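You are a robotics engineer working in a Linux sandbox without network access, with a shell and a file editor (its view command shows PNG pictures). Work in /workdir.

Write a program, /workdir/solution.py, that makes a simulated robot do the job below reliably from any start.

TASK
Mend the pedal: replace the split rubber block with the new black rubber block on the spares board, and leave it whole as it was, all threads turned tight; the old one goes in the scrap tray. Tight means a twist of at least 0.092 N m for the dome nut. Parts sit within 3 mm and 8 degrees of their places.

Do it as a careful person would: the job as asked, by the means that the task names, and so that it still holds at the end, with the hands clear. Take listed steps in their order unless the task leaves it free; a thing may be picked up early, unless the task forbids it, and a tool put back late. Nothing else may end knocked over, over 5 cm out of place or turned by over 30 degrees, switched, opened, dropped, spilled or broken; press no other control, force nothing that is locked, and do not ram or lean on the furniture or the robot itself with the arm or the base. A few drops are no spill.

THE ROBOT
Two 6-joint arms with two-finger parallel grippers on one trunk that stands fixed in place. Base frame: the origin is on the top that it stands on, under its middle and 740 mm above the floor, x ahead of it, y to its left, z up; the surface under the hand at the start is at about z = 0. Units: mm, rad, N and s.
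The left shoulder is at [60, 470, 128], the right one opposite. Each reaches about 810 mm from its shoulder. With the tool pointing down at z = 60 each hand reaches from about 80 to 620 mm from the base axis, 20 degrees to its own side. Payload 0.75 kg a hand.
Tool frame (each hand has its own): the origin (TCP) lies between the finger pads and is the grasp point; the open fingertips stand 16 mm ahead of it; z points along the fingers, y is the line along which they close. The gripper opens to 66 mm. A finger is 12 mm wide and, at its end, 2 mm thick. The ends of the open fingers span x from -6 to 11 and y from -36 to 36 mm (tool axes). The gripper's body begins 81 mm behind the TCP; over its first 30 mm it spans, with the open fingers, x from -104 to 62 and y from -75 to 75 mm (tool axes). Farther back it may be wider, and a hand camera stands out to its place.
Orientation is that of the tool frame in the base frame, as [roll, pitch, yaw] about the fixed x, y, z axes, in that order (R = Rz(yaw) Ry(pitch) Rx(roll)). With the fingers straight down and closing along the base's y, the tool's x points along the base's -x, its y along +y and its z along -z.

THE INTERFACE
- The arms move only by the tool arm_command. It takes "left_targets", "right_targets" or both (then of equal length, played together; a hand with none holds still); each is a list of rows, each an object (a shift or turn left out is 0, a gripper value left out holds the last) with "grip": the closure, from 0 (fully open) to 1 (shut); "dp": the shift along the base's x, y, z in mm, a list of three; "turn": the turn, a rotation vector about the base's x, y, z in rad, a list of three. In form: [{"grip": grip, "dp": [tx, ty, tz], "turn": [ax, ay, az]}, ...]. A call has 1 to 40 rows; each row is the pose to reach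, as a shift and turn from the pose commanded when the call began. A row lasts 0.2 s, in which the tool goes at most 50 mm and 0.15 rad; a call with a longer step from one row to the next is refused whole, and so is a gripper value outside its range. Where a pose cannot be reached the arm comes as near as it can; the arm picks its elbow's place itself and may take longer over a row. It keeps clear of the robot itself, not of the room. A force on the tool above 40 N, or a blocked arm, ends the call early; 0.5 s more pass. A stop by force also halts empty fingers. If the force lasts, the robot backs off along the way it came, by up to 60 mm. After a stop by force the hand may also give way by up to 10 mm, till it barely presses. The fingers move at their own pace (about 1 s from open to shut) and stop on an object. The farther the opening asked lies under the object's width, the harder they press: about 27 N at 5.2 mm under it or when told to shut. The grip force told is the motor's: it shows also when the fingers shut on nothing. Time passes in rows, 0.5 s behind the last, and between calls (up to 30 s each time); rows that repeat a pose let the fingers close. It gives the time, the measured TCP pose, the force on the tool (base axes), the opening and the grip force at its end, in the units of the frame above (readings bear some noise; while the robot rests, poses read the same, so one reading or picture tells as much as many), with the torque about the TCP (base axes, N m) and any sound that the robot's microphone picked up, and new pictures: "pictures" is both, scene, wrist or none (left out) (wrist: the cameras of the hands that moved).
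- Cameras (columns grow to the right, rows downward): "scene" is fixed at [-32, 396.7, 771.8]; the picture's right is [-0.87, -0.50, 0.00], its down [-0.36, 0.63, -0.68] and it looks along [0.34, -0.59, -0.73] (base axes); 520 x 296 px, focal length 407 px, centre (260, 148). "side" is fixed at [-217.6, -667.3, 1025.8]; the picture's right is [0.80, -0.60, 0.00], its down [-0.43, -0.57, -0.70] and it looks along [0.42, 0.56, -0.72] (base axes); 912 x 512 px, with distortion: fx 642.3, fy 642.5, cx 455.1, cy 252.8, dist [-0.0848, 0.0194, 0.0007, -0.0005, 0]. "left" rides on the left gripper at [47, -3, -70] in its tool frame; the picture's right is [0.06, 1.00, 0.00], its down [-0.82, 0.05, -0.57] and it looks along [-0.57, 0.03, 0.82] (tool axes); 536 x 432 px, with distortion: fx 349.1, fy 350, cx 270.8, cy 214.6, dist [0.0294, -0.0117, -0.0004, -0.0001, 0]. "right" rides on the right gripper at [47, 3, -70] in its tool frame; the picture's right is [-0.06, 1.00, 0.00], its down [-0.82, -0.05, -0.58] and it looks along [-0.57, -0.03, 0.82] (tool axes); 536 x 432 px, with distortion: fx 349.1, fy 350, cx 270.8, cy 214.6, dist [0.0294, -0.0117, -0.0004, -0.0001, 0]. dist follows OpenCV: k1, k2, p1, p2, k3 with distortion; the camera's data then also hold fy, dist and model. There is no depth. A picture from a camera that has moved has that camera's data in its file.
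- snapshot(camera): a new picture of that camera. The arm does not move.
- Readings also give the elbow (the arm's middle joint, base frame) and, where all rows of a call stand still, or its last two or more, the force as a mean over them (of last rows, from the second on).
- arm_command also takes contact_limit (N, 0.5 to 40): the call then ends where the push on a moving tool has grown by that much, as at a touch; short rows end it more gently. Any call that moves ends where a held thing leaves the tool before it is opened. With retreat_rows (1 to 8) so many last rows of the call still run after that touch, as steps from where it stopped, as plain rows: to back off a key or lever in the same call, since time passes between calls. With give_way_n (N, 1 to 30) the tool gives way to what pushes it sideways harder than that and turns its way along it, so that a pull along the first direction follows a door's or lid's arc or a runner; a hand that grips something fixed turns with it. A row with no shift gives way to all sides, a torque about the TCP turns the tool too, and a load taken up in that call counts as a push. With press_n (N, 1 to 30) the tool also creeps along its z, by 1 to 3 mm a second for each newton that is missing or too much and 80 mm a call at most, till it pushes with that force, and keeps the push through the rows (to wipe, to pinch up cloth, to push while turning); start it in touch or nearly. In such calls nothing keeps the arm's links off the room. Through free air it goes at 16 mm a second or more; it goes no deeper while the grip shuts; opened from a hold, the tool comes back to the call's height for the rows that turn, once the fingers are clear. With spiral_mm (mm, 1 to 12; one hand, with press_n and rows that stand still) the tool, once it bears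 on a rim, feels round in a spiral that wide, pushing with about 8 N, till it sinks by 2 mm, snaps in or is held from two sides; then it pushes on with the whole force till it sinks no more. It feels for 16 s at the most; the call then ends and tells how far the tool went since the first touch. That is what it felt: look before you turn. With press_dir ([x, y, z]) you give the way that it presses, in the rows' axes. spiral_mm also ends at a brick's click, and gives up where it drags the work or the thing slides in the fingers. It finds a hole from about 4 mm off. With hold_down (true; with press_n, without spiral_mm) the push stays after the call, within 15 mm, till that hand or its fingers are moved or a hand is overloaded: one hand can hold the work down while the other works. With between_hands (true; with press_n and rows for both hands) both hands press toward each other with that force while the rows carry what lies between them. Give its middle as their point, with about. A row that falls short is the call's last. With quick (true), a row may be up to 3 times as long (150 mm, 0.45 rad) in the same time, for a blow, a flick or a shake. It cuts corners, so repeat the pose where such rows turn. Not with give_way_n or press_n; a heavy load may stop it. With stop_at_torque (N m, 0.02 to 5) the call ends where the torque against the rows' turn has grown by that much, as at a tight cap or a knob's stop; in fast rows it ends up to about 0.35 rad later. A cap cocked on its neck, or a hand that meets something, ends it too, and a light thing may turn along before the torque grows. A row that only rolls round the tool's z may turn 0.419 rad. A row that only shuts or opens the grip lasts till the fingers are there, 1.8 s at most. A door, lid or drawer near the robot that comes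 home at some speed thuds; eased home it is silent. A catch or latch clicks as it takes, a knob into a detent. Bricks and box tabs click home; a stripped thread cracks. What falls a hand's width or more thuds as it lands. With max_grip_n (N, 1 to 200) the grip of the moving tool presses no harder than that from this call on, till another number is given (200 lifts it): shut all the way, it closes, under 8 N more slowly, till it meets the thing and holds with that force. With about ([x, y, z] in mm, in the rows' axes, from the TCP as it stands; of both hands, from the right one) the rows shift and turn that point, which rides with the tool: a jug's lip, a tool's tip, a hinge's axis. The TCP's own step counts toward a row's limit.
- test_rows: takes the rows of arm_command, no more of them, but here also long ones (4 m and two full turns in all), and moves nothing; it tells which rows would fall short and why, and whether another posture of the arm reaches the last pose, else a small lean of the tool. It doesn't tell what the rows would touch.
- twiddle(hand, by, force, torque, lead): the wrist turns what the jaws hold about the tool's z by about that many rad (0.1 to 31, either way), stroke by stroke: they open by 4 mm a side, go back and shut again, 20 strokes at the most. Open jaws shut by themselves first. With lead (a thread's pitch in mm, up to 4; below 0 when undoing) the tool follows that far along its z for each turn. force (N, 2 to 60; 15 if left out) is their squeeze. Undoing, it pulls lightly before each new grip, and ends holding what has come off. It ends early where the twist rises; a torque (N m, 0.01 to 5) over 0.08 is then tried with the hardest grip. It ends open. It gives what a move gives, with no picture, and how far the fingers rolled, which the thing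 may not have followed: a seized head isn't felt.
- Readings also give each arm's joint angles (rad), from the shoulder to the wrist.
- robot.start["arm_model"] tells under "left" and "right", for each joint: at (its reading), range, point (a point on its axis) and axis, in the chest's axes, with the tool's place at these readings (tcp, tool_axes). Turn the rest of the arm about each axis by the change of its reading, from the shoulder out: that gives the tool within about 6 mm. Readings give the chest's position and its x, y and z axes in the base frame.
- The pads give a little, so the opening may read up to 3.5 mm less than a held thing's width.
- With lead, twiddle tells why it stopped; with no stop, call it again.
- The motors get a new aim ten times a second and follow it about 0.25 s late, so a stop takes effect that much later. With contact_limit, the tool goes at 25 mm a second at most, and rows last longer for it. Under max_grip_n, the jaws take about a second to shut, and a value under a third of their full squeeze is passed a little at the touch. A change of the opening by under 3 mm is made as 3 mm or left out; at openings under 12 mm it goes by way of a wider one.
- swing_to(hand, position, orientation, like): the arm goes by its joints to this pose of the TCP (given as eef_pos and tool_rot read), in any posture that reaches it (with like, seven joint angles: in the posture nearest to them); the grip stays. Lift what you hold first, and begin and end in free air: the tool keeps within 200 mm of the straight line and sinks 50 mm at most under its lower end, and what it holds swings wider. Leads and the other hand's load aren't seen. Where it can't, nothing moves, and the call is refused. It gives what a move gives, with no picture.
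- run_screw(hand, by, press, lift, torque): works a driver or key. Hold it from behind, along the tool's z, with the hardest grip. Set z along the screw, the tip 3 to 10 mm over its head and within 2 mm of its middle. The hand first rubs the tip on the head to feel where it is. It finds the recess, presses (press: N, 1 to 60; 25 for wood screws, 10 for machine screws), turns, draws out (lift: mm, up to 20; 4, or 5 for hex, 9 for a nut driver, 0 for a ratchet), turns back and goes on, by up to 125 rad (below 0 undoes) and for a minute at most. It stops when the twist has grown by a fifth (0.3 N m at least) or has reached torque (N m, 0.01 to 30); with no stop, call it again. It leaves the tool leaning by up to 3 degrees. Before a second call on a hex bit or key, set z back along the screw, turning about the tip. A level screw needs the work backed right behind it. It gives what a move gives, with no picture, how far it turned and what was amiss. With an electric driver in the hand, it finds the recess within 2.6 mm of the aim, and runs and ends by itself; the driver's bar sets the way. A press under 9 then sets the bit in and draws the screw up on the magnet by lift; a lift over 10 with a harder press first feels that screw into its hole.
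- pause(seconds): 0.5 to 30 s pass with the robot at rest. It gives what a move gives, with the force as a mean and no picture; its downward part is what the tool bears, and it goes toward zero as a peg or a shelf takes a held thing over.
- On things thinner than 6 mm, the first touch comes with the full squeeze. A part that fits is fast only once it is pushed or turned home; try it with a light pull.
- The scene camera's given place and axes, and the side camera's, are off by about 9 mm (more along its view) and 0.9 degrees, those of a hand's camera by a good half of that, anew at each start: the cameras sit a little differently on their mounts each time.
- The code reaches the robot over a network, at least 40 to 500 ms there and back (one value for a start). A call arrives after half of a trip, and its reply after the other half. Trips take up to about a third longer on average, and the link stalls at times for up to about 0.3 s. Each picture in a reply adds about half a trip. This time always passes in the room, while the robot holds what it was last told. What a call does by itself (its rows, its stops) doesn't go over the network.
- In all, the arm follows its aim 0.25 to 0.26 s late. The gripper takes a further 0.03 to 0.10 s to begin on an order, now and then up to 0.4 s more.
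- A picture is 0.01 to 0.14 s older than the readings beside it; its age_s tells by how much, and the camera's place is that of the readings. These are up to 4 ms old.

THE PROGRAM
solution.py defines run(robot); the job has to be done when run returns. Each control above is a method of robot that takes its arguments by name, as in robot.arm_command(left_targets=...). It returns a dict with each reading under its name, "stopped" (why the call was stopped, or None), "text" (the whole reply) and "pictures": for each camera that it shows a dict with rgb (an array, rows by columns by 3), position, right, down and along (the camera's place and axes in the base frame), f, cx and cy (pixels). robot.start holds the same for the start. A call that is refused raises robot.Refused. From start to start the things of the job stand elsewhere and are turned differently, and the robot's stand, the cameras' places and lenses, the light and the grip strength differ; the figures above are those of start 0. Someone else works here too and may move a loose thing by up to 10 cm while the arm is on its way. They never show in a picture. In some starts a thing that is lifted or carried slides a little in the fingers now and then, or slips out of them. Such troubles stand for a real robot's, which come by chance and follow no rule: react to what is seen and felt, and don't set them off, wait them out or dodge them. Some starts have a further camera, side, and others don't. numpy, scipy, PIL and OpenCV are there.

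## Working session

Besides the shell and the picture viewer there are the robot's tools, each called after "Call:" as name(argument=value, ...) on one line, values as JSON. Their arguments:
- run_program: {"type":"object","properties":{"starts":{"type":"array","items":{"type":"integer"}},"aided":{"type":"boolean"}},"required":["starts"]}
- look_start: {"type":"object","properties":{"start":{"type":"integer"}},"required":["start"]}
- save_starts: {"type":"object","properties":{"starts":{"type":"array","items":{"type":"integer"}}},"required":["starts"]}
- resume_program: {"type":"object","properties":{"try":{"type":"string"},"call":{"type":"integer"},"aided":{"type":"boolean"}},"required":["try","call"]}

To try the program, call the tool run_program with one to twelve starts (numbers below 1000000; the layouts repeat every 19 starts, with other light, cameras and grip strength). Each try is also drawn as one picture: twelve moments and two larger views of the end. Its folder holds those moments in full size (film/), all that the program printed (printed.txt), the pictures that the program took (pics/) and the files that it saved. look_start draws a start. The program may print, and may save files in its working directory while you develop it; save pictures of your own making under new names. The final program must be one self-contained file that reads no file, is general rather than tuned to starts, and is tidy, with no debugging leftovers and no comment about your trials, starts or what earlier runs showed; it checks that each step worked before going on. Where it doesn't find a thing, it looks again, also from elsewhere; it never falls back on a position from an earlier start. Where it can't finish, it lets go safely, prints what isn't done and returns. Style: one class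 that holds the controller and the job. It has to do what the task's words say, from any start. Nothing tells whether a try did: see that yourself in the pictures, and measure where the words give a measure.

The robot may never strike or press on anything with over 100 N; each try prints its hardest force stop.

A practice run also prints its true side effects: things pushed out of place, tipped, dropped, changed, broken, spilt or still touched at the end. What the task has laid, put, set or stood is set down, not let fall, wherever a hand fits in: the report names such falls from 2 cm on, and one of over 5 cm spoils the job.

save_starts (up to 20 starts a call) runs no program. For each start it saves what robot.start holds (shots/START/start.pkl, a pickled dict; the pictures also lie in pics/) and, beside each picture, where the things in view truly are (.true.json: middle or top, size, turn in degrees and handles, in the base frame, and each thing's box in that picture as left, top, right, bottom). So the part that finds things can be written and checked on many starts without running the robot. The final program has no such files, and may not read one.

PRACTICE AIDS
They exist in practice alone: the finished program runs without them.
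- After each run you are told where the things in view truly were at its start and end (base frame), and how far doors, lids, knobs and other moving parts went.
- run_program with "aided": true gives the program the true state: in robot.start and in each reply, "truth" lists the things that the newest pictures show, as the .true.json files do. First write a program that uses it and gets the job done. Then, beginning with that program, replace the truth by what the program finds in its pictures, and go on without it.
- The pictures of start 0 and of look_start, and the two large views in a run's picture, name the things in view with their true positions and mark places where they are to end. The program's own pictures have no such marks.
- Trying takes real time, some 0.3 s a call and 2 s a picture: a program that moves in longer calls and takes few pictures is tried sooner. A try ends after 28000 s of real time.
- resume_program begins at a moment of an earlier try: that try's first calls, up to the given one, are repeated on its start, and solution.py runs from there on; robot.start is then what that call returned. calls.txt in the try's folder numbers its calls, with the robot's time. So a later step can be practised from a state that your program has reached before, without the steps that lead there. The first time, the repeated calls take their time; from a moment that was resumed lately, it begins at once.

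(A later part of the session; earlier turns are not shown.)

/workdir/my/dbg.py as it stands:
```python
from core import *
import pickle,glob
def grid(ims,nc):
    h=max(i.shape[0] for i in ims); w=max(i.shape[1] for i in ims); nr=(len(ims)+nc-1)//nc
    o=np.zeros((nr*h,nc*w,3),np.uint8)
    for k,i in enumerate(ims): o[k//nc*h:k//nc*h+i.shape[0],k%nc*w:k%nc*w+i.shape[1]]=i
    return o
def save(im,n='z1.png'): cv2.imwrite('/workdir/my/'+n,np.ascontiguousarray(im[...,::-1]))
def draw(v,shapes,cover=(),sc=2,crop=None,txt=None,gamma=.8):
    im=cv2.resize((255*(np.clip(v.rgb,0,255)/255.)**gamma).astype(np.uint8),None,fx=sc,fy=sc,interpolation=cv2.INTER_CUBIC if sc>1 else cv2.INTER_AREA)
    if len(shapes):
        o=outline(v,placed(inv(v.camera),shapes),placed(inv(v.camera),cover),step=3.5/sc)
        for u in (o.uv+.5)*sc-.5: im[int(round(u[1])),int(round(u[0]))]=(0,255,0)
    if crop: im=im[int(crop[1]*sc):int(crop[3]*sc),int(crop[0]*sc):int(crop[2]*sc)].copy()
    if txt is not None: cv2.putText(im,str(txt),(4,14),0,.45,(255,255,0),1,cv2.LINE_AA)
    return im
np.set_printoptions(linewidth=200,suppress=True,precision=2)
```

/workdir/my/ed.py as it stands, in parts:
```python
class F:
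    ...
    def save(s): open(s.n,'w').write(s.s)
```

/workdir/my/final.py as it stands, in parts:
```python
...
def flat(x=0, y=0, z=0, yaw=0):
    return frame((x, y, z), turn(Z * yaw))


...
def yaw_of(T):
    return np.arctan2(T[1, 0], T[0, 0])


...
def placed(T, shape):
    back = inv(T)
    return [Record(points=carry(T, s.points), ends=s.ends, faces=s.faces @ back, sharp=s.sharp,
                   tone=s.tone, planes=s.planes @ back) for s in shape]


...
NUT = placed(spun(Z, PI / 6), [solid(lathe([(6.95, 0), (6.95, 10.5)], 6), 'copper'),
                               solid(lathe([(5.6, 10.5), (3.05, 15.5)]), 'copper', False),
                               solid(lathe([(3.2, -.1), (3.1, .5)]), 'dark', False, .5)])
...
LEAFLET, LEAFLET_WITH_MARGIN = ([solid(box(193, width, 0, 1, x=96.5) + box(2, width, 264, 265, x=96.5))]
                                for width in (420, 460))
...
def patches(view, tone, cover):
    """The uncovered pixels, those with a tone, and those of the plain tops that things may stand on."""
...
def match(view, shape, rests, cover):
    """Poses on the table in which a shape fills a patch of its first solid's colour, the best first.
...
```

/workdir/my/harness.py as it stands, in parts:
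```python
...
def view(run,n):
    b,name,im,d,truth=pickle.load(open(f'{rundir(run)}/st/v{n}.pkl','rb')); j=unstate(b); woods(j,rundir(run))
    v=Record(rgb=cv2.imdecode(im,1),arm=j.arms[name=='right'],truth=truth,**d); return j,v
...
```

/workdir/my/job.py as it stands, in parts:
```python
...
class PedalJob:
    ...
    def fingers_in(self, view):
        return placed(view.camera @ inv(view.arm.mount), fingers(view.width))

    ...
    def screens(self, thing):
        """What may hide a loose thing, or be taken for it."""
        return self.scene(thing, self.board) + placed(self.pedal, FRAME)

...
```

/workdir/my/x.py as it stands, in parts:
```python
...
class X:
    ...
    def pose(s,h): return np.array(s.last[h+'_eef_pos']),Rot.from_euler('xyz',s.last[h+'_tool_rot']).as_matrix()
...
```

```bash
cd /workdir/my; grep -n "STEP\|TROUBLE\|OFF\|second dome\|match" ../runs/061_start5019/log.txt | cut -c1-170 | head -70
```

```text
1:STEP 0 get_ready [] after call 0 t 0.0
77:STEP 1 find ['scrap tray'] after call 56 t 143.5
80:    match 0.92 1.0 [ 252.77 -179.48    0.  ] 1.0
82:STEP 2 find ['new block'] after call 58 t 151.9
86:    match 0.95 1.02 [210.56  67.38  33.  ] 1.0
87:    match 0.69 1.03 [219.09  50.59  12.  ] 0.0
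90:STEP 3 take_off ['first dome nut'] after call 61 t 168.0
230:STEP 4 take_off ['second dome nut'] after call 132 t 297.7
324:    fit second dome nut 0.36 78 0.88 [ 0.01 -2.07  0.1  -0.   -0.01  1.43] 1.0
325:    fit second dome nut 0.57 71 0.93 [-0.03 -2.23  0.14  0.   -0.02  8.52] 1.0
326:    fit second dome nut 0.56 71 0.91 [-0.08 -2.21  0.13 -0.   -0.02 -9.39] 1.0
327:    fit second dome nut 0.26 65 0.82 [ 0.35 -4.22 -0.31  0.    0.   -0.67] -1.0
328:    fit second dome nut 0.48 57 0.86 [-0.04 -3.78 -0.6   0.04 -0.04  8.33] -1.0
329:    fit second dome nut 0.46 58 0.86 [-0.09 -3.76 -0.6   0.03 -0.02 -9.26] -1.0
330:    fit second dome nut 0.23 65 0.77 [-1.03 -1.5   0.05  0.01 -0.01 -0.09] -0.0
331:    fit second dome nut 0.24 70 0.74 [-1.87 -2.08  0.04 -0.01  0.   -4.24] 0.0
332:    fit second dome nut 0.21 73 0.73 [-1.93 -3.49 -0.04  0.02  0.01  0.26] -0.0
333:    fit second dome nut 0.2 74 0.72 [-0.81 -3.92 -0.07  0.01  0.01  1.19] -0.0
334:    fit second dome nut 0.17 73 0.72 [-0.98 -1.12 -0.12 -0.   -0.    3.56] 0.0
335:    fit second dome nut 0.17 73 0.73 [ 0.25 -1.58 -0.24  0.01  0.    0.05] -0.0
336:    fit second dome nut 0.2 72 0.73 [-1.51 -1.45  0.04 -0.01 -0.01  3.7 ] 0.0
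337:    fit second dome nut 0.19 73 0.69 [ 2.32 -2.86  0.01 -0.02  0.01  2.46] 0.0
338:    fit second dome nut 0.21 71 0.67 [ 2.87 -1.21  0.05 -0.02 -0.01 -3.39] 0.0
339:    fit second dome nut 0.22 60 0.71 [ 2.18 -1.65  0.22  0.02  0.01  1.8 ] -0.0
340:    fit second dome nut 0.26 74 0.73 [ 1.32 -0.08 -0.12  0.01 -0.02 -5.37] 0.0
341:    fit second dome nut 0.24 75 0.76 [ 0.9  -1.61 -0.07  0.01  0.02  2.43] -0.0
342:    fit second dome nut 0.25 75 0.76 [ 0.14 -1.55 -0.14  0.04 -0.01 -1.31] 0.0
343:    fit second dome nut 0.23 75 0.76 [-0.12 -0.68 -0.15  0.   -0.    1.92] 0.0
344:    fit second dome nut 0.23 75 0.75 [-1.31 -1.26  0.18 -0.01 -0.02 -0.7 ] -0.0
345:    fit second dome nut 0.23 75 0.76 [ 0.17 -0.97 -0.15 -0.   -0.01  3.41] -0.0
346:    fit second dome nut 0.2 74 0.74 [-0.07 -0.44 -0.   -0.01 -0.    1.73] -0.0
347:    fit second dome nut 0.24 73 0.74 [-0.86 -0.16  0.06 -0.02 -0.    3.84] -0.0
348:STEP 5 take_off ['end plate'] after call 191 t 416.4
394:STEP 6 scrap ['split block'] after call 215 t 450.5
447:STEP 7 put_on ['new block'] after call 242 t 493.5
538:STEP 8 put_on ['end plate'] after call 287 t 545.0
590:STEP 9 fasten ['second dome nut'] after call 313 t 586.2
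591:    grasp second dome nut left [ 0. -0.  0.] [ 0.   0.  19.2]
596:    fit second dome nut 0.64 64 0.7 [ 0.05 -0.43  0.07 -0.01  0.02 -0.26] 1.0
602:    fit second dome nut 0.0 62 0.0 [-3.91  4.39  0.01 -0.   -0.   -0.08] 1.0
603:    TROUBLE the second dome nut is not where it was
614:    fit second dome nut 0.0 44 0.0 [ 0.7   0.81  0.    0.    0.   -0.02] 1.0
637:    fit second dome nut 0.0 46 0.0 [-0.42  0.64 -0.01 -0.   -0.   -0.04] 1.0
638:    TROUBLE the second dome nut is not to be seen
649:    match 0.59 0.36 [285.75 201.61  12.  ] 1.0
650:    match 0.31 0.95 [296.48 131.89  18.  ] 0.0
651:    fit second dome nut 0.0 52 0.0 [-0.39  0.32 -0.04 -0.01  0.02  0.06] 1.0
652:    fit second dome nut 0.31 36 0.48 [  0.18  -0.37  -0.09   0.55   0.78 -10.12] 1.0
653:    fit second dome nut 0.19 50 0.26 [ 1.98 -2.21 -0.03  0.87  0.57  7.2 ] 0.0
656:    fit second dome nut 0.07 75 0.3 [ 0.49 -4.69  0.51  0.12 -0.09 -0.78] 1.0
657:    fit second dome nut 0.16 75 0.3 [ 4.15 -0.08  0.35  0.71 -0.4   5.14] 1.0
658:    fit second dome nut 0.14 76 0.23 [-1.97 -4.48 -0.01 -0.88  0.35 -5.63] 1.0
659:    fit second dome nut 0.1 62 0.29 [ 3.62 -3.31  0.59  0.13  0.23 -5.88] -1.0
660:    fit second dome nut 0.25 63 0.3 [ 3.75  0.04  0.7   0.39 -0.06  5.  ] -1.0
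661:    fit second dome nut 0.24 63 0.3 [ 0.37 -5.54  0.3  -0.3   0.08 -7.77] -1.0
662:    fit second dome nut 0.05 71 0.24 [ 0.62  0.94  0.03 -0.06  0.06  1.46] -0.0
663:    fit second dome nut 0.1 73 0.21 [-1.07  0.93 -0.13 -0.06 -0.04  3.  ] -0.0
664:    fit second dome nut 0.09 72 0.21 [-2.1  -1.29 -0.6   0.07 -0.06 -0.13] -0.0
665:    fit second dome nut 0.11 69 0.29 [ 4.75 -3.76  0.22  0.12  0.23  2.65] 0.0
666:    fit second dome nut 0.11 68 0.28 [ 5.63 -0.57  0.17  0.3  -0.17  6.07] -0.0
667:    fit second dome nut 0.18 58 0.23 [ 4.61  2.88 -0.08  0.43  0.01 11.31] -0.0
668:    fit second dome nut 0.15 50 0.32 [ 4.37 -3.35 -0.19  0.03 -0.15 -3.01] -0.0
669:    fit second dome nut 0.25 58 0.32 [  3.71  -8.2   -0.15  -0.82   0.23 -16.68] 0.0
670:    fit second dome nut 0.1 69 0.3 [ 4.97 -6.78  0.54 -1.08  0.14  0.89] 0.0
671:    fit second dome nut 0.12 70 0.28 [ 5.17 -1.27  0.71 -0.13 -0.4   3.67] 0.0
672:    fit second dome nut 0.12 69 0.28 [ 3.51 -3.6  -0.51  0.21  0.45  4.02] -0.0
673:    fit second dome nut 0.11 69 0.28 [ 3.35 -3.24 -0.28  0.4   0.57 -6.62] -0.0
674:    fit second dome nut 0.11 70 0.28 [ 6.91 -1.89 -0.07  0.49 -0.04  6.95] 0.0
675:    fit second dome nut 0.11 69 0.27 [ 6.18 -0.12  0.53  0.4  -0.35 -3.13] 0.0
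676:    fit second dome nut 0.25 58 0.32 [ 7.43 -1.5   0.02  0.66 -0.91 13.94] 0.0
```

View /workdir/runs/061_start5019/film.png

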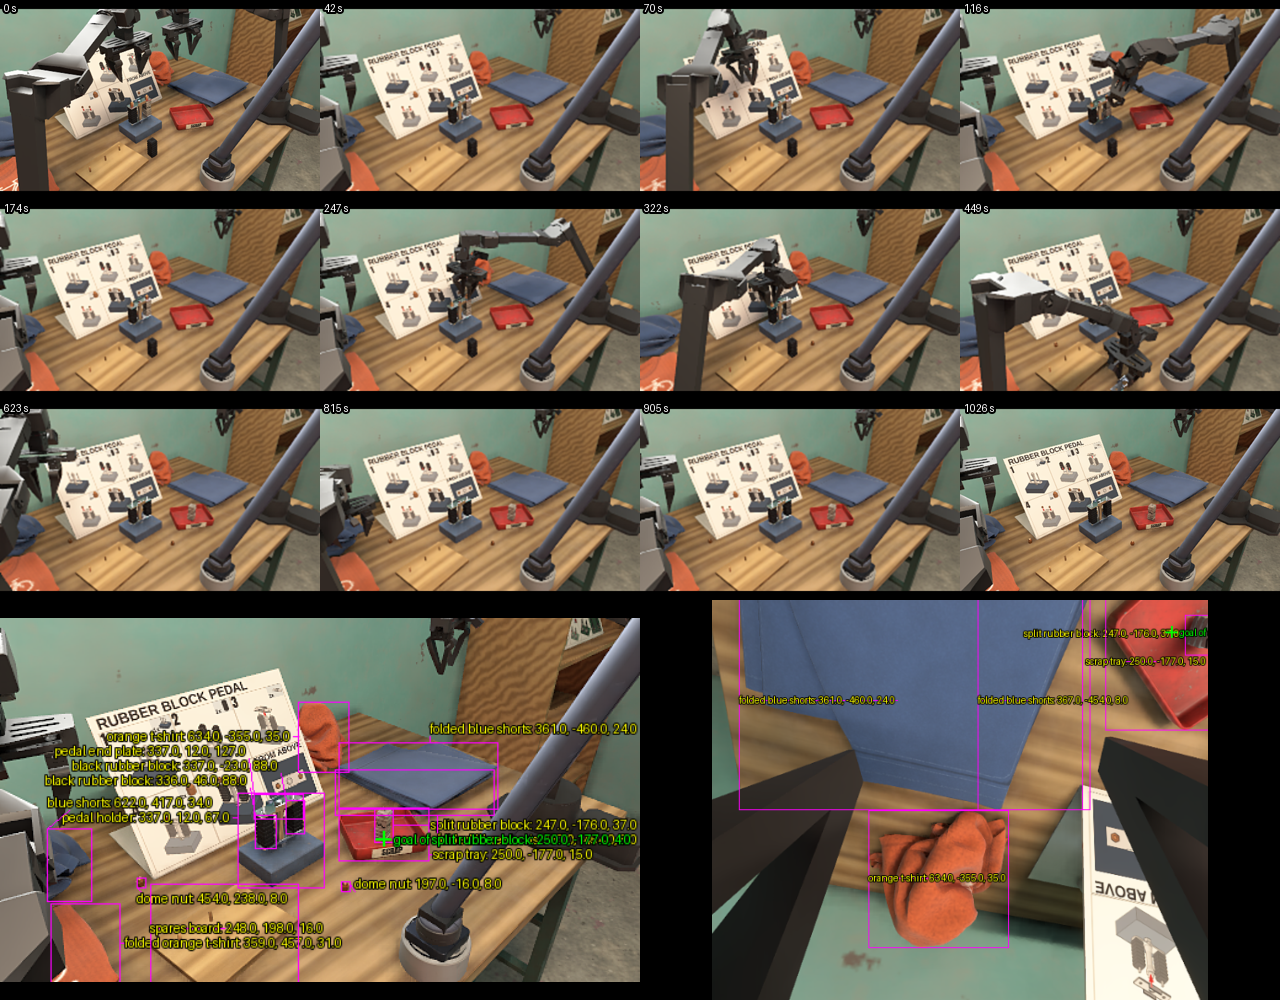

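```bash
cd /workdir/my; sed -n 590,640p ../runs/061_start5019/log.txt | cut -c1-150 | grep -v "^    go"; cat > a1.py <<'E'
from harness import *
ims=[]
for n in (466,468,470,472,463,497):
    j,v=view('061_start5019',n)
    t=j.nuts[1]
    cover=j.fingers_in(v)+j.screens(t)
    m=patches(v,'copper',cover)
    im=draw(v,placed(flat(454,238),NUT)+placed(j.leaflet.pose,LEAFLET_WITH_MARGIN),sc=1,txt=n)
    im[~m.clear]=im[~m.clear]//2
    im[m.own]=(255,0,255)
    ims.append(im)
print(j.leaflet.pose[:3,3],yaw_of(j.leaflet.pose), inv(j.leaflet.pose)@[454,238,0,1], t.pose[:3,3])
save(grid(ims,3))
E
python a1.py
```

```text
STEP 9 fasten ['second dome nut'] after call 313 t 586.2
    grasp second dome nut left [ 0. -0.  0.] [ 0.   0.  19.2]
#314 arm l r22  t 591.9 p [376.1, 188.0, 70.2] F [0.4, -1.8, 1.1] Tz -0.02 w 22.1 g 0.0 q6 -1.918 
#315 arm l r1  t 592.7 p [376.9, 188.3, 66.9] F [-2.7, 2.8, 0.0] Tz 0.06 w 22.1 g 0.2 q6 -1.925 
#316 snapshot {'camera': 'left'}
    fit second dome nut 0.64 64 0.7 [ 0.05 -0.43  0.07 -0.01  0.02 -0.26] 1.0
#317 arm l r2  t 594.1 p [377.8, 186.6, 46.2] F [1.0, -1.1, 1.2] Tz 0.01 w 22.1 g 0.1 q6 -1.927 
#318 arm l r1  t 595.0 p [377.4, 187.1, 42.7] F [0.0, -0.9, 2.1] Tz 0.01 w 22.1 g 0.0 q6 -1.92 
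#319 snapshot {'camera': 'left'}
    fit second dome nut 0.0 62 0.0 [-3.91  4.39  0.01 -0.   -0.   -0.08] 1.0
    TROUBLE the second dome nut is not where it was
#320 pause {'seconds': 0.5}
#321 arm l r1  t 597.9 p [377.6, 187.6, 41.9] F [0.6, 0.2, -0.6] Tz -0.02 w 28.0 g 0.0 q6 -1.918 
#322 arm l r25  t 603.5 p [377.2, 187.7, 232.1] F [-3.3, 2.6, -1.8] Tz -0.01 w 28.0 g 0.1 q6 -1.925 
#323 swi l r0  t 604.4 p [377.0, 187.6, 231.4] F [-0.4, 0.2, 2.2] Tz -0.01 w 28.0 g 0.0 q6 -1.925 
#324 arm r r1  t 605.4 p [292.1, -393.3, 309.7] F [-0.7, -0.2, -1.0] Tz 0.0 w 45.4 g 0.2 q6 -0.042 
#325 swi r r0  t 606.3 p [292.1, -393.3, 309.7] F [0.2, -0.9, 1.2] Tz 0.04 w 45.4 g 0.0 q6 -0.042 
#326 arm l r21  t 612.1 p [308.2, 85.7, 233.3] F [-0.5, 3.3, -3.0] Tz 0.0 w 66.1 g 0.0 q6 -0.051 
#327 snapshot {'camera': 'left'}
#328 arm l r13  t 617.1 p [327.5, 218.8, 134.8] F [2.9, -2.3, -0.6] Tz 0.01 w 66.1 g 0.0 q6 0.253 
#329 snapshot {'camera': 'left'}
    fit second dome nut 0.0 44 0.0 [ 0.7   0.81  0.    0.    0.   -0.02] 1.0
#330 arm l r17  t 621.6 p [279.6, 405.7, 302.0] F [-0.7, -0.3, -1.6] Tz 0.0 w 66.1 g 0.0 q6 -0.01 
#331 arm l r6  t 623.5 p [277.4, 328.7, 309.4] F [-1.9, 1.1, -2.0] Tz 0.02 w 22.7 g 0.1 q6 -0.023 
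#332 snapshot {'camera': 'left'}
#333 arm l r8  t 626.0 p [232.0, 233.1, 304.7] F [-0.6, 1.8, -2.2] Tz 0.01 w 65.8 g 0.0 q6 -0.003 
#334 snapshot {'camera': 'left'}
#335 arm l r9  t 628.8 p [110.5, 200.4, 311.8] F [0.6, -1.5, 1.0] Tz -0.02 w 65.8 g 0.0 q6 -0.019 
#336 snapshot {'camera': 'left'}
#337 arm l r11  t 632.0 p [242.8, 66.9, 306.8] F [-1.8, 5.1, -3.9] Tz 0.0 w 65.8 g 0.1 q6 -0.003 
#338 snapshot {'camera': 'left'}
#339 arm l r23  t 637.7 p [285.9, 404.1, 295.7] F [3.3, -0.6, 1.6] Tz -0.02 w 65.8 g 0.1 q6 -0.021 
#340 arm r r5  t 639.4 p [294.1, -392.7, 299.6] F [0.8, -0.2, 1.9] Tz 0.01 w 45.4 g 0.1 q6 -0.042 
#341 arm r r6  t 641.2 p [283.2, -310.9, 303.1] F [-2.6, -1.1, -2.9] Tz 0.0 w 21.6 g 0.0 q6 -0.035 
#342 snapshot {'camera': 'right'}
#343 arm r r7  t 643.6 p [233.6, -217.5, 305.8] F [-0.3, -0.7, -1.3] Tz -0.01 w 65.5 g 0.1 q6 -0.044 
#344 snapshot {'camera': 'right'}
#345 arm r r9  t 646.5 p [102.7, -186.6, 307.1] F [0.9, 2.9, 1.9] Tz -0.03 w 65.5 g 0.1 q6 -0.033 
#346 snapshot {'camera': 'right'}
#347 arm r r11  t 649.6 p [234.2, -61.4, 303.0] F [1.2, 2.9, 2.7] Tz 0.01 w 65.5 g 0.1 q6 -0.044 
#348 snapshot {'camera': 'right'}
#349 arm r r23  t 659.3 p [295.4, -392.3, 303.5] F [1.3, 0.4, 1.4] Tz -0.02 w 65.5 g 0.1 q6 -0.04 
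#350 arm l r19  t 663.8 p [286.7, 171.4, 147.0] F [0.4, 0.3, 0.4] Tz 0.0 w 65.8 g 0.1 q6 -0.129 
#351 snapshot {'camera': 'left'}
    fit second dome nut 0.0 46 0.0 [-0.42  0.64 -0.01 -0.   -0.   -0.04] 1.0
    TROUBLE the second dome nut is not to be seen
#352 pause {'seconds': 0.5}
#353 arm l r1  t 666.4 p [286.5, 171.5, 146.7] F [-0.4, 0.0, 0.7] Tz 0.01 w 65.8 g 0.1 q6 -0.129 
[446.69  12.01   0.  ] -0.02782343411361011 [  1.02 226.1    0.     1.  ] [380.72 176.72   0.21]
```

View /workdir/my/z1.png

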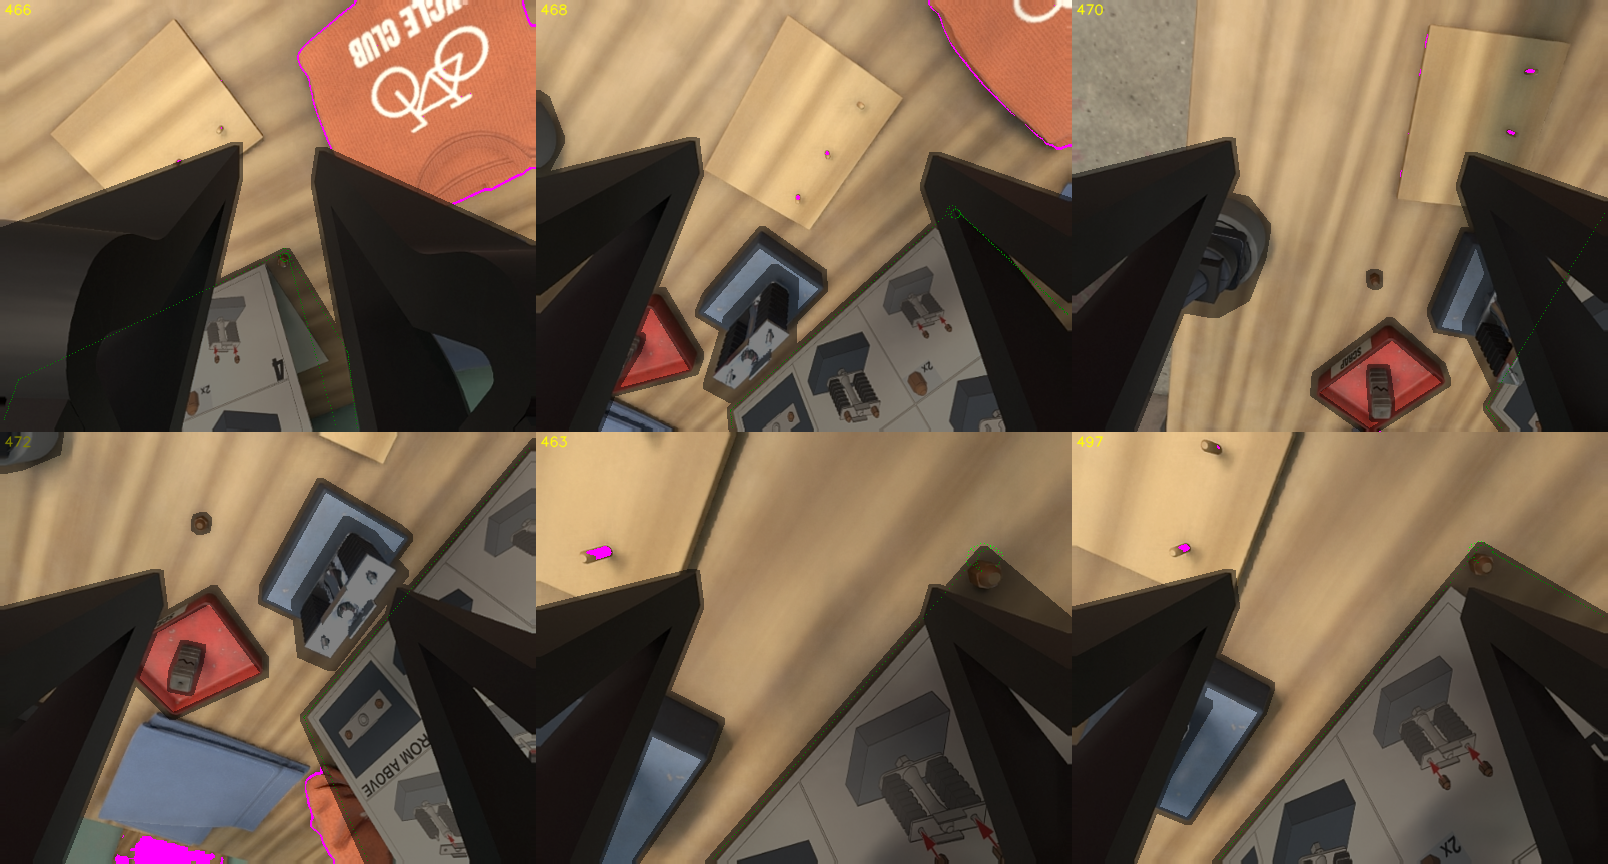

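```bash
cd /workdir/my; grep -n -B14 -A8 "TROUBLE" ../runs/061_start5018/log.txt | cut -c1-260 | head -90; grep -c . ../runs/061_start5018/log.txt; grep -h "TROUBLE" ../runs/061_start501[3457]/log.txt ../runs/061_start5020/log.txt
```

```text
532-#287 arm r r1  t 616.8 p [328.0, -61.3, 198.4] F [1.2, -0.1, 1.1] Tz 0.01 w 22.3 g 33.1 q6 2.854 
533-    go [ 0.16 -0.73  0.47 -0.52  0.33 -0.37] lag [ 4. -3.  1. -0. -2. -1.]
534-#288 arm r r1  t 617.9 p [327.2, -62.4, 195.4] F [-2.7, -3.2, -2.7] Tz -0.02 w 22.3 g 32.9 q6 2.873 
535-    go [ 0.93  0.53  3.37  0.57 -0.26  0.17] lag [  2.  -8. -15.  -1.   4.   3.]
536-#289 arm r r1  t 619.0 p [328.4, -61.9, 198.8] F [-0.6, 0.1, -2.3] Tz -0.02 w 22.3 g 33.1 q6 2.869 
537-    go [-0.24  0.03  0.04  0.25  0.03  0.1 ] lag [ -4. -38. -12.  12.  -6. -11.]
538-#290 snapshot {'camera': 'right'}
539-    load 0.66 109 [ 0.08  0.03  0.11  0.    0.48 -0.02]
540-    hover [ 0.29  0.   -0.14  0.18 -0.23 -0.08]
541-#291 arm r r13  t 623.2 p [330.2, -59.0, 189.5] F [-1.4, -0.9, 12.2] Tz 0.02 w 22.3 g 32.9 q6 2.841 
542-    lower [ 2.72  4.15 15.48  2.06 -0.99 -0.14] [-1.4, -0.9, 12.2]
543-#292 arm r r2 {'press_n': 4, 'spiral_mm': 3, 'press_dir': [0, 0, -1]} t 628.3 p [328.1, -61.4, 169.1] F [0.2, 0.0, -0.7] Tz 0.0 w 22.3 g 33.3 q6 2.806 !! the right tool went since the first touch: [-2.0, -1.9, -20.3] / stopped in row 2 (right hand): it san
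544-    felt [ 1.16  2.65 -5.08  2.98 -1.68 -0.17]
545-#293 arm r r10  t 631.1 p [328.7, -62.3, 154.1] F [-3.2, -3.2, 0.6] Tz -0.03 w 22.3 g 33.3 q6 2.782 !! stopped in row 10 (right hand): the force on the tool passed its limit at 42 N (the readings are from after the stop); the commanded pose is now the meas
546:    TROUBLE the right arm was stopped: stopped in row 10 (right hand): the force on the tool passed its limit at 42 N (the readings are from after the stop); the commanded pose is now the measured one
547-#294 pause {'seconds': 0.5}
548-#295 arm l r1  t 633.6 p [289.5, 396.5, 298.0] F [-0.3, 0.0, 0.5] Tz -0.01 w 66.0 g 0.0 q6 -0.023 
549-#296 swi l r0  t 634.7 p [289.5, 396.5, 297.9] F [0.0, -0.4, 1.7] Tz -0.02 w 66.0 g 0.1 q6 -0.023 
550-#297 arm r r11  t 637.9 p [329.8, -59.2, 231.8] F [-0.9, 0.0, -1.6] Tz -0.02 w 22.3 g 32.9 q6 2.88 
551-#298 swi r r0  t 639.0 p [330.4, -58.9, 230.4] F [-0.2, -0.2, -0.1] Tz 0.0 w 22.3 g 33.1 q6 2.882 
552-#299 arm r r30  t 646.4 p [301.1, -395.5, 291.9] F [1.3, -0.8, -0.4] Tz 0.0 w 22.3 g 32.6 q6 0.031 
553-#300 arm l r25  t 652.4 p [311.0, 34.2, 245.2] F [-2.5, 4.8, -3.2] Tz 0.0 w 66.0 g 0.1 q6 -0.003 
554-#301 snapshot {'camera': 'left'}
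1178
```

```bash
cd /workdir/my; sed -n 495,600p ../runs/061_start5018/log.txt | cut -c1-230; cat ../runs/061_start5018/printed.txt
```

```text
#267 arm r r2  t 576.8 p [209.1, 143.4, 93.8] F [-0.5, -5.2, -0.4] Tz -0.04 w 40.3 g 0.1 q6 -2.761 
    go [-3.34 -2.25 -4.48 -0.49  0.1   0.33] lag [  2. -17.  -1.  -4. -14.   4.]
#268 arm r r1  t 578.0 p [203.3, 141.5, 85.2] F [1.0, 4.3, 1.5] Tz -0.02 w 40.3 g 0.1 q6 -2.756 
    go [ 2.24 -0.48  4.07 -0.19  0.07 -0.23] lag [  5. -38.   2.   1.   2.  -3.]
#269 arm r r1  t 579.1 p [204.2, 138.1, 89.2] F [0.4, -1.3, -2.4] Tz 0.0 w 40.3 g 0.1 q6 -2.772 
    go [ 1.8   3.07 -0.07  0.7  -0.23 -0.24] lag [ -2. -45. -16.  -2.  -1.   1.]
#270 arm r r1  t 580.2 p [206.9, 142.6, 95.3] F [-0.3, -4.8, 0.8] Tz 0.0 w 40.3 g 0.1 q6 -2.756 
    go [-1.22 -1.48 -5.94 -0.8   0.12  0.25] lag [ -1.  -6. -14.  -5.  -5.   2.]
#271 snapshot {'camera': 'right'}
    fit new block 0.91 84 0.96 [ 0.8   0.77  0.12 -0.13 -0.01 -0.06] 1.0
#272 arm r r4  t 582.6 p [212.3, 156.1, 69.6] F [-2.3, -5.7, -0.4] Tz 0.01 w 40.3 g 0.0 q6 -2.772 
    go [ 0.   -1.12 -0.73 -0.11  0.22 -0.13] lag [ -2.  -8. -10.   3.  -2.  -2.]
#273 arm r r1  t 583.9 p [213.1, 156.4, 69.7] F [0.5, 3.1, 0.5] Tz -0.02 w 40.3 g 0.1 q6 -2.775 
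    go [-0.75 -1.48 -0.81 -0.28  0.13 -0.19] lag [ -1. -26.   8.   2.  -2.   3.]
#274 arm r r1  t 584.9 p [212.8, 153.1, 66.7] F [0.3, 4.6, -0.6] Tz -0.04 w 40.3 g 0.1 q6 -2.775 
    go [-0.19  1.95  2.04  0.75 -0.38  0.07] lag [  2. -44.  10.  -7.  -8.  15.]
#275 arm r r1  t 586.0 p [213.3, 155.3, 68.7] F [1.5, 5.0, -0.1] Tz -0.03 w 40.3 g 0.1 q6 -2.759 
    go [-1.06 -0.26  0.15 -0.12  0.21  0.26] lag [  5. -46.  13.  -3. -13.   6.]
#276 snapshot {'camera': 'right'}
    fit new block 0.94 111 0.97 [ 0.03  0.44  0.12 -0.   -0.01 -0.02] 1.0
#277 arm r r1  t 588.6 p [212.6, 156.0, 69.0] F [0.1, 3.1, 1.6] Tz -0.05 w 22.3 g 32.9 q6 -2.761 
#278 arm r r5  t 590.5 p [212.3, 155.0, 84.6] F [0.5, -0.6, -2.7] Tz -0.02 w 22.3 g 32.6 q6 -2.782 
#279 arm r r40  t 600.5 p [290.5, 48.7, 243.8] F [2.1, 5.2, 1.8] Tz 0.02 w 22.3 g 33.3 q6 0.002 
#280 arm r r34  t 608.4 p [317.9, -81.2, 222.6] F [1.1, 0.3, 0.2] Tz 0.02 w 22.3 g 33.2 q6 2.862 
#281 arm r r2  t 609.9 p [319.5, -82.0, 212.4] F [-0.4, -0.1, 1.5] Tz -0.04 w 22.3 g 33.1 q6 2.869 
    go [-0.32  1.12  1.15  0.05  0.01  0.29] lag [ 0. -7.  2. -7.  3.  9.]
#282 snapshot {'camera': 'right'}
    pedal 0.74 153 [ 1.27 -0.09  2.44  0.39 -0.28 -0.07]
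#283 arm r r3  t 612.2 p [327.4, -63.1, 214.1] F [-3.0, -2.5, -2.6] Tz -0.03 w 22.3 g 33.3 q6 2.883 
    go [ 0.95  1.56  1.68  0.68 -0.09 -0.16] lag [  4.  -8. -11.  -2.  -3.   9.]
#284 arm r r1  t 613.3 p [328.1, -60.2, 216.4] F [-2.0, -2.9, -2.5] Tz 0.03 w 22.3 g 32.9 q6 2.889 
    go [ 0.18 -1.42 -0.51 -0.27 -0.13  0.25] lag [-1. -9. -9.  2. -8. -0.]
#285 snapshot {'camera': 'right'}
    load 0.63 109 [-0.06 -0.1  -0.14 -0.03 -0.66 -0.01]
    hover [-0.28  1.45 17.67 -0.34  0.37 -0.26]
#286 arm r r3  t 615.7 p [329.4, -63.2, 201.5] F [0.7, 0.8, 1.7] Tz 0.01 w 22.3 g 33.1 q6 2.866 
    go [-1.18  1.27 -2.7   0.04  0.01  0.18] lag [ -2.  -6.   7.   8. -16. -11.]
#287 arm r r1  t 616.8 p [328.0, -61.3, 198.4] F [1.2, -0.1, 1.1] Tz 0.01 w 22.3 g 33.1 q6 2.854 
    go [ 0.16 -0.73  0.47 -0.52  0.33 -0.37] lag [ 4. -3.  1. -0. -2. -1.]
#288 arm r r1  t 617.9 p [327.2, -62.4, 195.4] F [-2.7, -3.2, -2.7] Tz -0.02 w 22.3 g 32.9 q6 2.873 
    go [ 0.93  0.53  3.37  0.57 -0.26  0.17] lag [  2.  -8. -15.  -1.   4.   3.]
#289 arm r r1  t 619.0 p [328.4, -61.9, 198.8] F [-0.6, 0.1, -2.3] Tz -0.02 w 22.3 g 33.1 q6 2.869 
    go [-0.24  0.03  0.04  0.25  0.03  0.1 ] lag [ -4. -38. -12.  12.  -6. -11.]
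#290 snapshot {'camera': 'right'}
    load 0.66 109 [ 0.08  0.03  0.11  0.    0.48 -0.02]
    hover [ 0.29  0.   -0.14  0.18 -0.23 -0.08]
#291 arm r r13  t 623.2 p [330.2, -59.0, 189.5] F [-1.4, -0.9, 12.2] Tz 0.02 w 22.3 g 32.9 q6 2.841 
    lower [ 2.72  4.15 15.48  2.06 -0.99 -0.14] [-1.4, -0.9, 12.2]
#292 arm r r2 {'press_n': 4, 'spiral_mm': 3, 'press_dir': [0, 0, -1]} t 628.3 p [328.1, -61.4, 169.1] F [0.2, 0.0, -0.7] Tz 0.0 w 22.3 g 33.3 q6 2.806 !! the right tool went since the first touch: [-2.0, -1.9, -20.3] / stopped in 
    felt [ 1.16  2.65 -5.08  2.98 -1.68 -0.17]
#293 arm r r10  t 631.1 p [328.7, -62.3, 154.1] F [-3.2, -3.2, 0.6] Tz -0.03 w 22.3 g 33.3 q6 2.782 !! stopped in row 10 (right hand): the force on the tool passed its limit at 42 N (the readings are from after the stop); the comm
    TROUBLE the right arm was stopped: stopped in row 10 (right hand): the force on the tool passed its limit at 42 N (the readings are from after the stop); the commanded pose is now the measured one
#294 pause {'seconds': 0.5}
#295 arm l r1  t 633.6 p [289.5, 396.5, 298.0] F [-0.3, 0.0, 0.5] Tz -0.01 w 66.0 g 0.0 q6 -0.023 
#296 swi l r0  t 634.7 p [289.5, 396.5, 297.9] F [0.0, -0.4, 1.7] Tz -0.02 w 66.0 g 0.1 q6 -0.023 
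#297 arm r r11  t 637.9 p [329.8, -59.2, 231.8] F [-0.9, 0.0, -1.6] Tz -0.02 w 22.3 g 32.9 q6 2.88 
#298 swi r r0  t 639.0 p [330.4, -58.9, 230.4] F [-0.2, -0.2, -0.1] Tz 0.0 w 22.3 g 33.1 q6 2.882 
#299 arm r r30  t 646.4 p [301.1, -395.5, 291.9] F [1.3, -0.8, -0.4] Tz 0.0 w 22.3 g 32.6 q6 0.031 
#300 arm l r25  t 652.4 p [311.0, 34.2, 245.2] F [-2.5, 4.8, -3.2] Tz 0.0 w 66.0 g 0.1 q6 -0.003 
#301 snapshot {'camera': 'left'}
#302 arm l r25  t 659.5 p [289.3, 395.4, 303.0] F [2.4, 0.0, 2.3] Tz 0.0 w 66.0 g 0.0 q6 -0.019 
#303 arm r r30  t 666.8 p [320.8, -81.4, 211.0] F [1.1, 0.4, 2.1] Tz -0.01 w 22.3 g 32.9 q6 2.843 
#304 arm r r1  t 668.0 p [320.3, -80.8, 211.6] F [1.2, 2.0, 0.0] Tz 0.01 w 22.3 g 32.7 q6 2.855 
    go [-0.36 -0.54  2.17  0.03 -0.33  0.12] lag [  4. -38.   5.  -2. -12.   6.]
#305 snapshot {'camera': 'right'}
    pedal 0.74 164 [ 0.1  -0.09  0.7  -0.46 -0.31 -0.04]
#306 arm r r3  t 670.2 p [327.1, -64.1, 212.7] F [-2.5, -2.7, -2.1] Tz 0.01 w 22.3 g 32.4 q6 2.889 
    go [ 0.76  1.81  2.18  0.1  -0.09  0.33] lag [  4.  -2. -19.  -7.   1.   3.]
#307 arm r r1  t 671.3 p [327.2, -61.7, 214.3] F [-0.9, -2.0, -1.1] Tz 0.01 w 22.3 g 32.9 q6 2.887 
    go [ 0.62 -0.48  0.58  0.29  0.07 -0.07] lag [  0.  -5. -16.   8.  -2. -10.]
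#308 snapshot {'camera': 'right'}
    load 0.59 109 [ 0.67  0.15 -0.39  0.03 -1.96  0.09]
    hover [-0.21  1.01 17.37 -2.05  0.8  -0.01]
#309 arm r r3  t 673.5 p [330.2, -62.7, 200.8] F [2.2, 3.0, 0.1] Tz -0.01 w 22.3 g 33.4 q6 2.831 
    go [-2.95 -0.73 -3.57 -0.54  0.46 -0.21] lag [  2. -35.   1.  -1.  -6.   5.]
#310 arm r r1  t 674.6 p [326.7, -62.8, 197.7] F [2.3, 2.2, -0.1] Tz 0.0 w 22.3 g 33.1 q6 2.841 
    go [ 0.52 -0.56 -0.54 -0.17 -0.02 -0.16] lag [  7. -34.   3. -12.   2.  18.]
#311 arm r r1  t 675.7 p [325.8, -64.0, 194.6] F [1.7, 2.9, 0.7] Tz 0.01 w 22.3 g 32.7 q6 2.857 
    go [ 1.37  0.68  2.58  0.2  -0.25  0.32] lag [  5. -28.  -5.  -7.   4.   7.]
#312 arm r r1  t 676.8 p [327.1, -64.1, 196.5] F [-1.4, -1.2, -2.3] Tz -0.03 w 22.3 g 33.2 q6 2.834 
    go [ 0.16  0.69  0.67  0.03  0.02 -0.34] lag [ -0. -22. -22.  -6.   6.  11.]
#313 snapshot {'camera': 'right'}
    load 0.51 109 [-0.27  0.03 -0.18  0.02 -1.26 -0.06]
    hover [-0.17 -0.8  -0.52 -1.19  0.47  0.39]
#314 arm r r1  t 678.8 p [329.8, -62.3, 198.5] F [2.2, 3.9, 1.1] Tz 0.02 w 22.3 g 33.5 q6 2.84 
    go [-2.79 -1.03 -1.2   0.17  0.54  0.19] lag [  1. -37.  -0.   6.   0.   4.]
#315 arm r r1  t 679.9 p [327.1, -62.6, 197.8] F [2.1, 3.6, 0.7] Tz -0.02 w 22.3 g 33.1 q6 2.841 
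    go [-0.05 -0.83 -0.53 -0.15  0.26  0.26] lag [ -1. -37.  -0.  15.   5.  -7.]
#316 arm r r1  t 681.0 p [324.5, -63.9, 196.0] F [1.7, 1.8, -0.6] Tz -0.04 w 22.3 g 32.8 q6 2.819 
    go [ 2.88  0.29  1.    0.09 -0.72 -0.4 ] lag [ -3. -30.  -5.  -0.   3.   3.]
#317 arm r r1  t 682.2 p [327.8, -63.8, 197.8] F [0.0, 1.0, -0.7] Tz -0.01 w 22.3 g 32.9 q6 2.831 
    go [-0.62  0.28 -0.6  -0.36 -0.01  0.14] lag [  0. -21. -13.  -9.  -0.  11.]
#318 snapshot {'camera': 'right'}
    load 0.58 110 [-0.19  0.   -0.04  0.02 -0.83 -0.05]
    hover [ 0.61 -0.31  0.62 -0.41  0.34 -0.1 ]
#319 arm r r13  t 686.4 p [327.3, -62.7, 175.6] F [1.3, 1.3, 2.8] Tz 0.0 w 22.3 g 32.8 q6 2.801 
    lower [ 0.58  1.24  3.26  0.19 -0.32 -0.22] [1.3, 1.3, 2.8]
#320 arm r r12  t 689.7 p [328.5, -65.1, 119.2] F [2.2, 0.8, 4.0] Tz 0.04 w 22.3 g 33.3 q6 2.653 
    lower [ 1.41  0.41  2.01  0.34 -0.06  0.4 ] [2.2, 0.8, 4.0]
#321 arm r r5  t 691.6 p [328.0, -64.8, 113.3] F [1.0, -0.8, 6.6] Tz 0.04 w 22.3 g 33.3 q6 2.683 
    lower [ 1.35  0.37  2.81  0.13 -0.3  -0.29] [1.0, -0.8, 6.6]
#322 arm r r1  t 693.2 p [325.1, -65.2, 108.6] F [1.1, 1.1, 1.3] Tz 0.03 w 40.3 g 0.1 q6 2.676 
#323 arm r r5  t 695.2 p [316.8, -85.2, 135.8] F [1.7, 2.6, -1.4] Tz -0.01 w 40.3 g 0.0 q6 2.709 
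#324 snapshot {'camera': 'right'}
    pedal 0.58 263 [ 1.48  0.05 -1.08 -0.07 -0.08 -0.14]
    fit new block 0.85 90 0.88 [-0.9  -0.46  0.49  0.13 -0.06  0.24] 1.0
Trouble: the right arm was stopped: stopped in row 10 (right hand): the force on the tool passed its limit at 42 N (the readings are from after the stop); the commanded pose is now the measured one.
The second dome nut is tight at about 0.15 N m.
The first dome nut is tight at about 0.27 N m.
The pedal is mended.
```

```bash
cd /workdir/my; cat > a2.py <<'E'
import sys,re,glob,numpy as np
for f in sorted(glob.glob(f'/workdir/runs/{sys.argv[1]}*/log.txt')):
    last={}; out=[]; h=None; call=''
    for l in open(f):
        if l.startswith('STEP'): out.append('|'+l.split()[1])
        m=re.match(r'#(\d+) (arm|swi) (\w)',l)
        if m:
            h=m[3]; call=m[1]
            if '!!' in l: out.append(f"{h}!{'T' if 'torque' in l.split('!!')[1] else 'P' if 'press_n' in l else 'F'}")
            if m[2]=='swi': out.append(h+'R')
        m=re.search(r'lag \[(.*)\]',l)
        if m:
            v=np.array(m[1].split(),float); k=np.abs(v).argmax()
            if abs(v[k])>62 and last.get(h)!=(k,round(v[k]/30)): out.append(f'#{call}{h}:j{k}={v[k]:.0f}'); last[h]=(k,round(v[k]/30))
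    print(f.split('/')[-2],' '.join(out))
E
python a2.py 061
```

```text
061_start5013 |0 lR rR |1 |2 |3 |4 |5 |6 |7 |8 |9 l!T |10 l!P l!T |11
061_start5014 |0 lR rR |1 |2 |3 |4 |5 |6 |7 |8 |9 l!T |10 r!T |11
061_start5015 |0 lR rR |1 |2 |3 |4 |5 |6 |7 l!P |8 |9 l!P #336l:j2=93 #340l:j4=-63 #352l:j2=70 #358l:j1=-64 #370l:j2=73 #377l:j4=-63 l!T |10 r!P #505r:j2=148 #506r:j2=176 #507r:j2=148 #508r:j2=178 #510r:j2=162 #521r:j2=132 #522r:j2=137 #546r:j2=130 #547r:j2=139 #548r:j2=135 #553r:j2=136 #556r:j2=113 #563r:j2=156 r!T #577r:j2=105 #578r:j2=83 #584r:j2=114 #593r:j2=104 #594r:j2=113 r!T #607r:j2=94 #608r:j2=106 r!T |11
061_start5016 |0 lR rR |1 |2 |3 |4 |5 lR rR lR rR lR rR lR rR lR rR lR rR |6 lR rR lR rR lR rR l!F
061_start5017 |0 lR rR |1 |2 |3 |4 |5 |6 |7 |8 |9 l!T |10 r!P #391r:j1=-65 r!T #489r:j4=-74 r!T |11
061_start5018 |0 lR rR |1 |2 |3 |4 |5 |6 |7 r!P r!F lR rR |8 r!P |9 #392l:j2=-66 l!P #401r:j2=139 #402r:j2=132 #413r:j2=101 #418r:j2=121 #445r:j2=101 #450r:j2=112 #452r:j2=96 #457r:j2=106 r!T |10 #527r:j4=-109 #532r:j4=-102 #538r:j4=-106 #543r:j4=-101 #545r:j4=-106 #546r:j4=-99 #551r:j4=-109 #553r:j4=-96 #567r:j4=-115 #572r:j4=-99 #573r:j4=-105 #579r:j4=-99 r!T |11
061_start5019 |0 lR rR |1 |2 |3 |4 |5 |6 |7 #272r:j1=-64 |8 |9 lR rR lR rR lR rR lR rR lR rR lR rR |10
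061_start5020 |0 lR rR |1 |2 |3 |4 |5 |6 |7 |8 |9 l!P #336l:j2=68 #337l:j1=-69 l!T |10 r!P #440l:j2=83 #441l:j2=73 #448l:j4=-68 l!T |11
```

```bash
cd /workdir/my; awk '/^#496 /,/^#511 /' ../runs/061_start5015/log.txt | cut -c1-420;  awk '/^#392 /,/^#403 /' ../runs/061_start5018/log.txt | cut -c1-420
```

```text
#496 arm r r1  t 1018.2 p [359.5, -3.5, 159.7] F [1.4, 1.7, 1.8] Tz -0.03 w 11.0 g 30.9 q6 0.496 
    go [-0.33 -0.38 -1.44 -0.13  0.2   0.02] lag [-0. 10. 16. -4. -1. -2.]
#497 arm r r1  t 1019.2 p [358.8, -4.5, 154.7] F [-1.0, -0.2, -0.6] Tz 0.02 w 11.0 g 31.0 q6 0.496 
    go [ 0.39  0.61  3.56  0.36 -0.12  0.02] lag [-1.  8.  5.  0.  2. -3.]
#498 arm r r1  t 1020.2 p [358.0, -4.6, 159.4] F [0.2, 0.1, 0.7] Tz -0.01 w 11.0 g 30.8 q6 0.496 
    go [ 1.18  0.67 -1.12  0.13 -0.44  0.02] lag [-3.  5.  5. -1. -4. -5.]
#499 snapshot {'camera': 'right'}
    load 0.44 60 [ 0.01  0.01 -0.   -0.02  0.1  -0.02]
    pedal 0.55 418 [-0.26  0.15  0.36 -0.01  0.    0.09]
    hover [-0.97 -0.8   0.76  1.16 -0.35 -0.1 ]
#500 arm r r7  t 1023.2 p [360.4, -3.2, 148.4] F [-1.5, -3.3, -0.5] Tz 0.04 w 11.1 g 31.2 q6 0.489 
    lower [ 1.65  0.82  1.82  0.83 -0.59  0.21] [-1.5, -3.3, -0.5]
#501 arm r r1  t 1024.7 p [359.9, -4.2, 148.2] F [0.3, 0.4, -0.5] Tz 0.01 w 22.0 g 0.0 q6 0.489 
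#502 arm r r5  t 1026.6 p [360.5, -3.6, 174.6] F [-0.4, 0.4, -3.1] Tz 0.03 w 22.0 g 0.0 q6 0.489 
#503 snapshot {'camera': 'right'}
    pedal 0.54 423 [ 0.09  0.03 -0.7  -0.01 -0.06 -0.1 ]
    fit first dome nut 0.51 82 0.52 [ 0.82  0.59 -0.43  0.26  0.58  1.23] 1.0
#504 arm r r36  t 1035.9 p [360.8, -5.5, 213.9] F [0.4, 1.6, 1.2] Tz -0.01 w 22.0 g 0.3 q6 -2.663 
#505 arm r r1  t 1036.9 p [354.4, -9.7, 184.8] F [4.1, 6.3, 2.4] Tz -0.05 w 22.0 g 0.1 q6 -2.683 
    go [ 5.8   5.46 14.59  1.16 -0.7  -0.69] lag [   1. -103.  148.    6. -124.   -3.]
#506 arm r r2  t 1038.1 p [359.3, -5.1, 209.9] F [-3.3, -4.0, -2.6] Tz 0.02 w 22.0 g 0.1 q6 -2.67 
    go [  0.88   0.95 -10.5   -0.49   0.22   0.19] lag [  -3. -100.  176.    2. -146.    1.]
#507 arm r r2  t 1039.4 p [361.1, -3.1, 191.6] F [2.1, 2.4, 2.6] Tz -0.04 w 22.0 g 0.0 q6 -2.677 
    go [-1.   -1.02  7.8   0.08 -0.18 -0.1 ] lag [  -3.  -66.  148.   -0. -121.   -3.]
#508 arm r r2  t 1040.8 p [361.1, -4.9, 201.7] F [0.7, -0.4, -0.3] Tz 0.01 w 22.0 g 0.0 q6 -2.672 
    go [-0.93  0.79 -2.3   0.26  0.04  0.25] lag [  -0. -112.  178.   -0. -143.   -0.]
#509 snapshot {'camera': 'right'}
    pedal 0.51 567 [ 0.29  0.54  0.89 -0.11 -0.15  0.05]
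#510 arm r r2  t 1042.6 p [360.0, -2.5, 180.2] F [0.0, -0.1, 1.8] Tz 0.0 w 22.0 g 0.0 q6 -2.672 
    go [ 0.71 -0.61 -4.81 -0.48  0.5  -0.04] lag [  -2.  -69.  162.    9. -129.   -9.]
#511 arm r r1  t 1043.8 p [359.7, -3.4, 170.6] F [-2.1, -4.7, -0.7] Tz -0.02 w 22.0 g 0.0 q6 -2.679 
#392 arm l r1  t 829.9 p [358.5, -2.1, 157.5] F [4.0, -7.8, 2.7] Tz -0.01 w 11.0 g 33.2 q6 -0.981 
    go [ 0.64 -0.59  0.02  0.09  0.01 -0.05] lag [  3. -17. -66.   4.  32.  -5.]
#393 snapshot {'camera': 'left'}
    load 0.54 67 [-0.17  0.04  0.45 -0.01  0.39  0.03]
    pedal 0.6 302 [-0.03  0.02  0.11  0.28 -0.    0.08]
    hover [-0.64  0.41 -0.74 -3.12 -2.1  -0.06]
#394 arm l r6  t 832.7 p [359.9, -2.9, 153.5] F [-0.7, -0.8, 8.7] Tz 0.03 w 11.0 g 32.7 q6 -0.981 
    lower [ 1.36 -1.34  7.28 -2.97 -1.93  0.15] [-0.7, -0.8, 8.7]
#395 arm l r2 {'press_n': 4, 'spiral_mm': 3, 'press_dir': [0, 0, -1]} t 845.7 p [359.3, -2.0, 148.9] F [2.6, -4.5, 7.7] Tz 0.02 w 11.0 g 32.7 q6 -0.981 !! the left tool went since the first touch: [-0.7, 0.7, -4.6] / stopped in row 2 (left hand): it sank and bears again, or is held from two sides; the commanded pose is now the measured one
    felt [ 0.01  0.31  2.51 -0.45 -0.15  0.17]
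#396 arm l r1  t 847.0 p [358.9, -2.0, 148.4] F [2.5, -3.3, 2.1] Tz -0.01 w 22.1 g 0.0 q6 -0.981 
#397 arm l r5  t 848.9 p [360.2, -3.4, 177.5] F [-0.2, 0.7, -2.0] Tz 0.0 w 22.1 g 0.0 q6 -0.983 
#398 snapshot {'camera': 'left'}
    pedal 0.6 357 [ 0.35  0.02  0.07 -0.27  0.15 -0.02]
    fit second dome nut 0.55 87 0.68 [-0.17  0.53 -0.06 -0.1  -0.04  0.72] 1.0
#399 arm l r28  t 856.6 p [287.2, 397.9, 312.8] F [2.2, -0.9, 0.9] Tz -0.01 w 22.1 g 0.1 q6 -0.005 
#400 arm r r34  t 864.7 p [359.4, 5.8, 193.1] F [-4.0, -6.8, -3.2] Tz -0.01 w 22.1 g 0.1 q6 -2.231 
#401 arm r r1  t 866.0 p [357.1, 7.5, 187.4] F [4.0, 5.4, 2.6] Tz 0.04 w 22.1 g 0.0 q6 -2.231 
    go [ 0.02 -0.02 10.28  0.63 -0.35 -0.32] lag [  10.  -99.  139.  -21. -104.    5.]
#402 arm r r2  t 867.3 p [356.5, 7.5, 196.7] F [3.2, 5.4, 0.6] Tz -0.02 w 22.1 g 0.1 q6 -2.231 
    go [ 0.75  0.12  1.14  0.13  0.12 -0.35] lag [  10.  -96.  132.  -19. -102.   11.]
#403 snapshot {'camera': 'right'}
```

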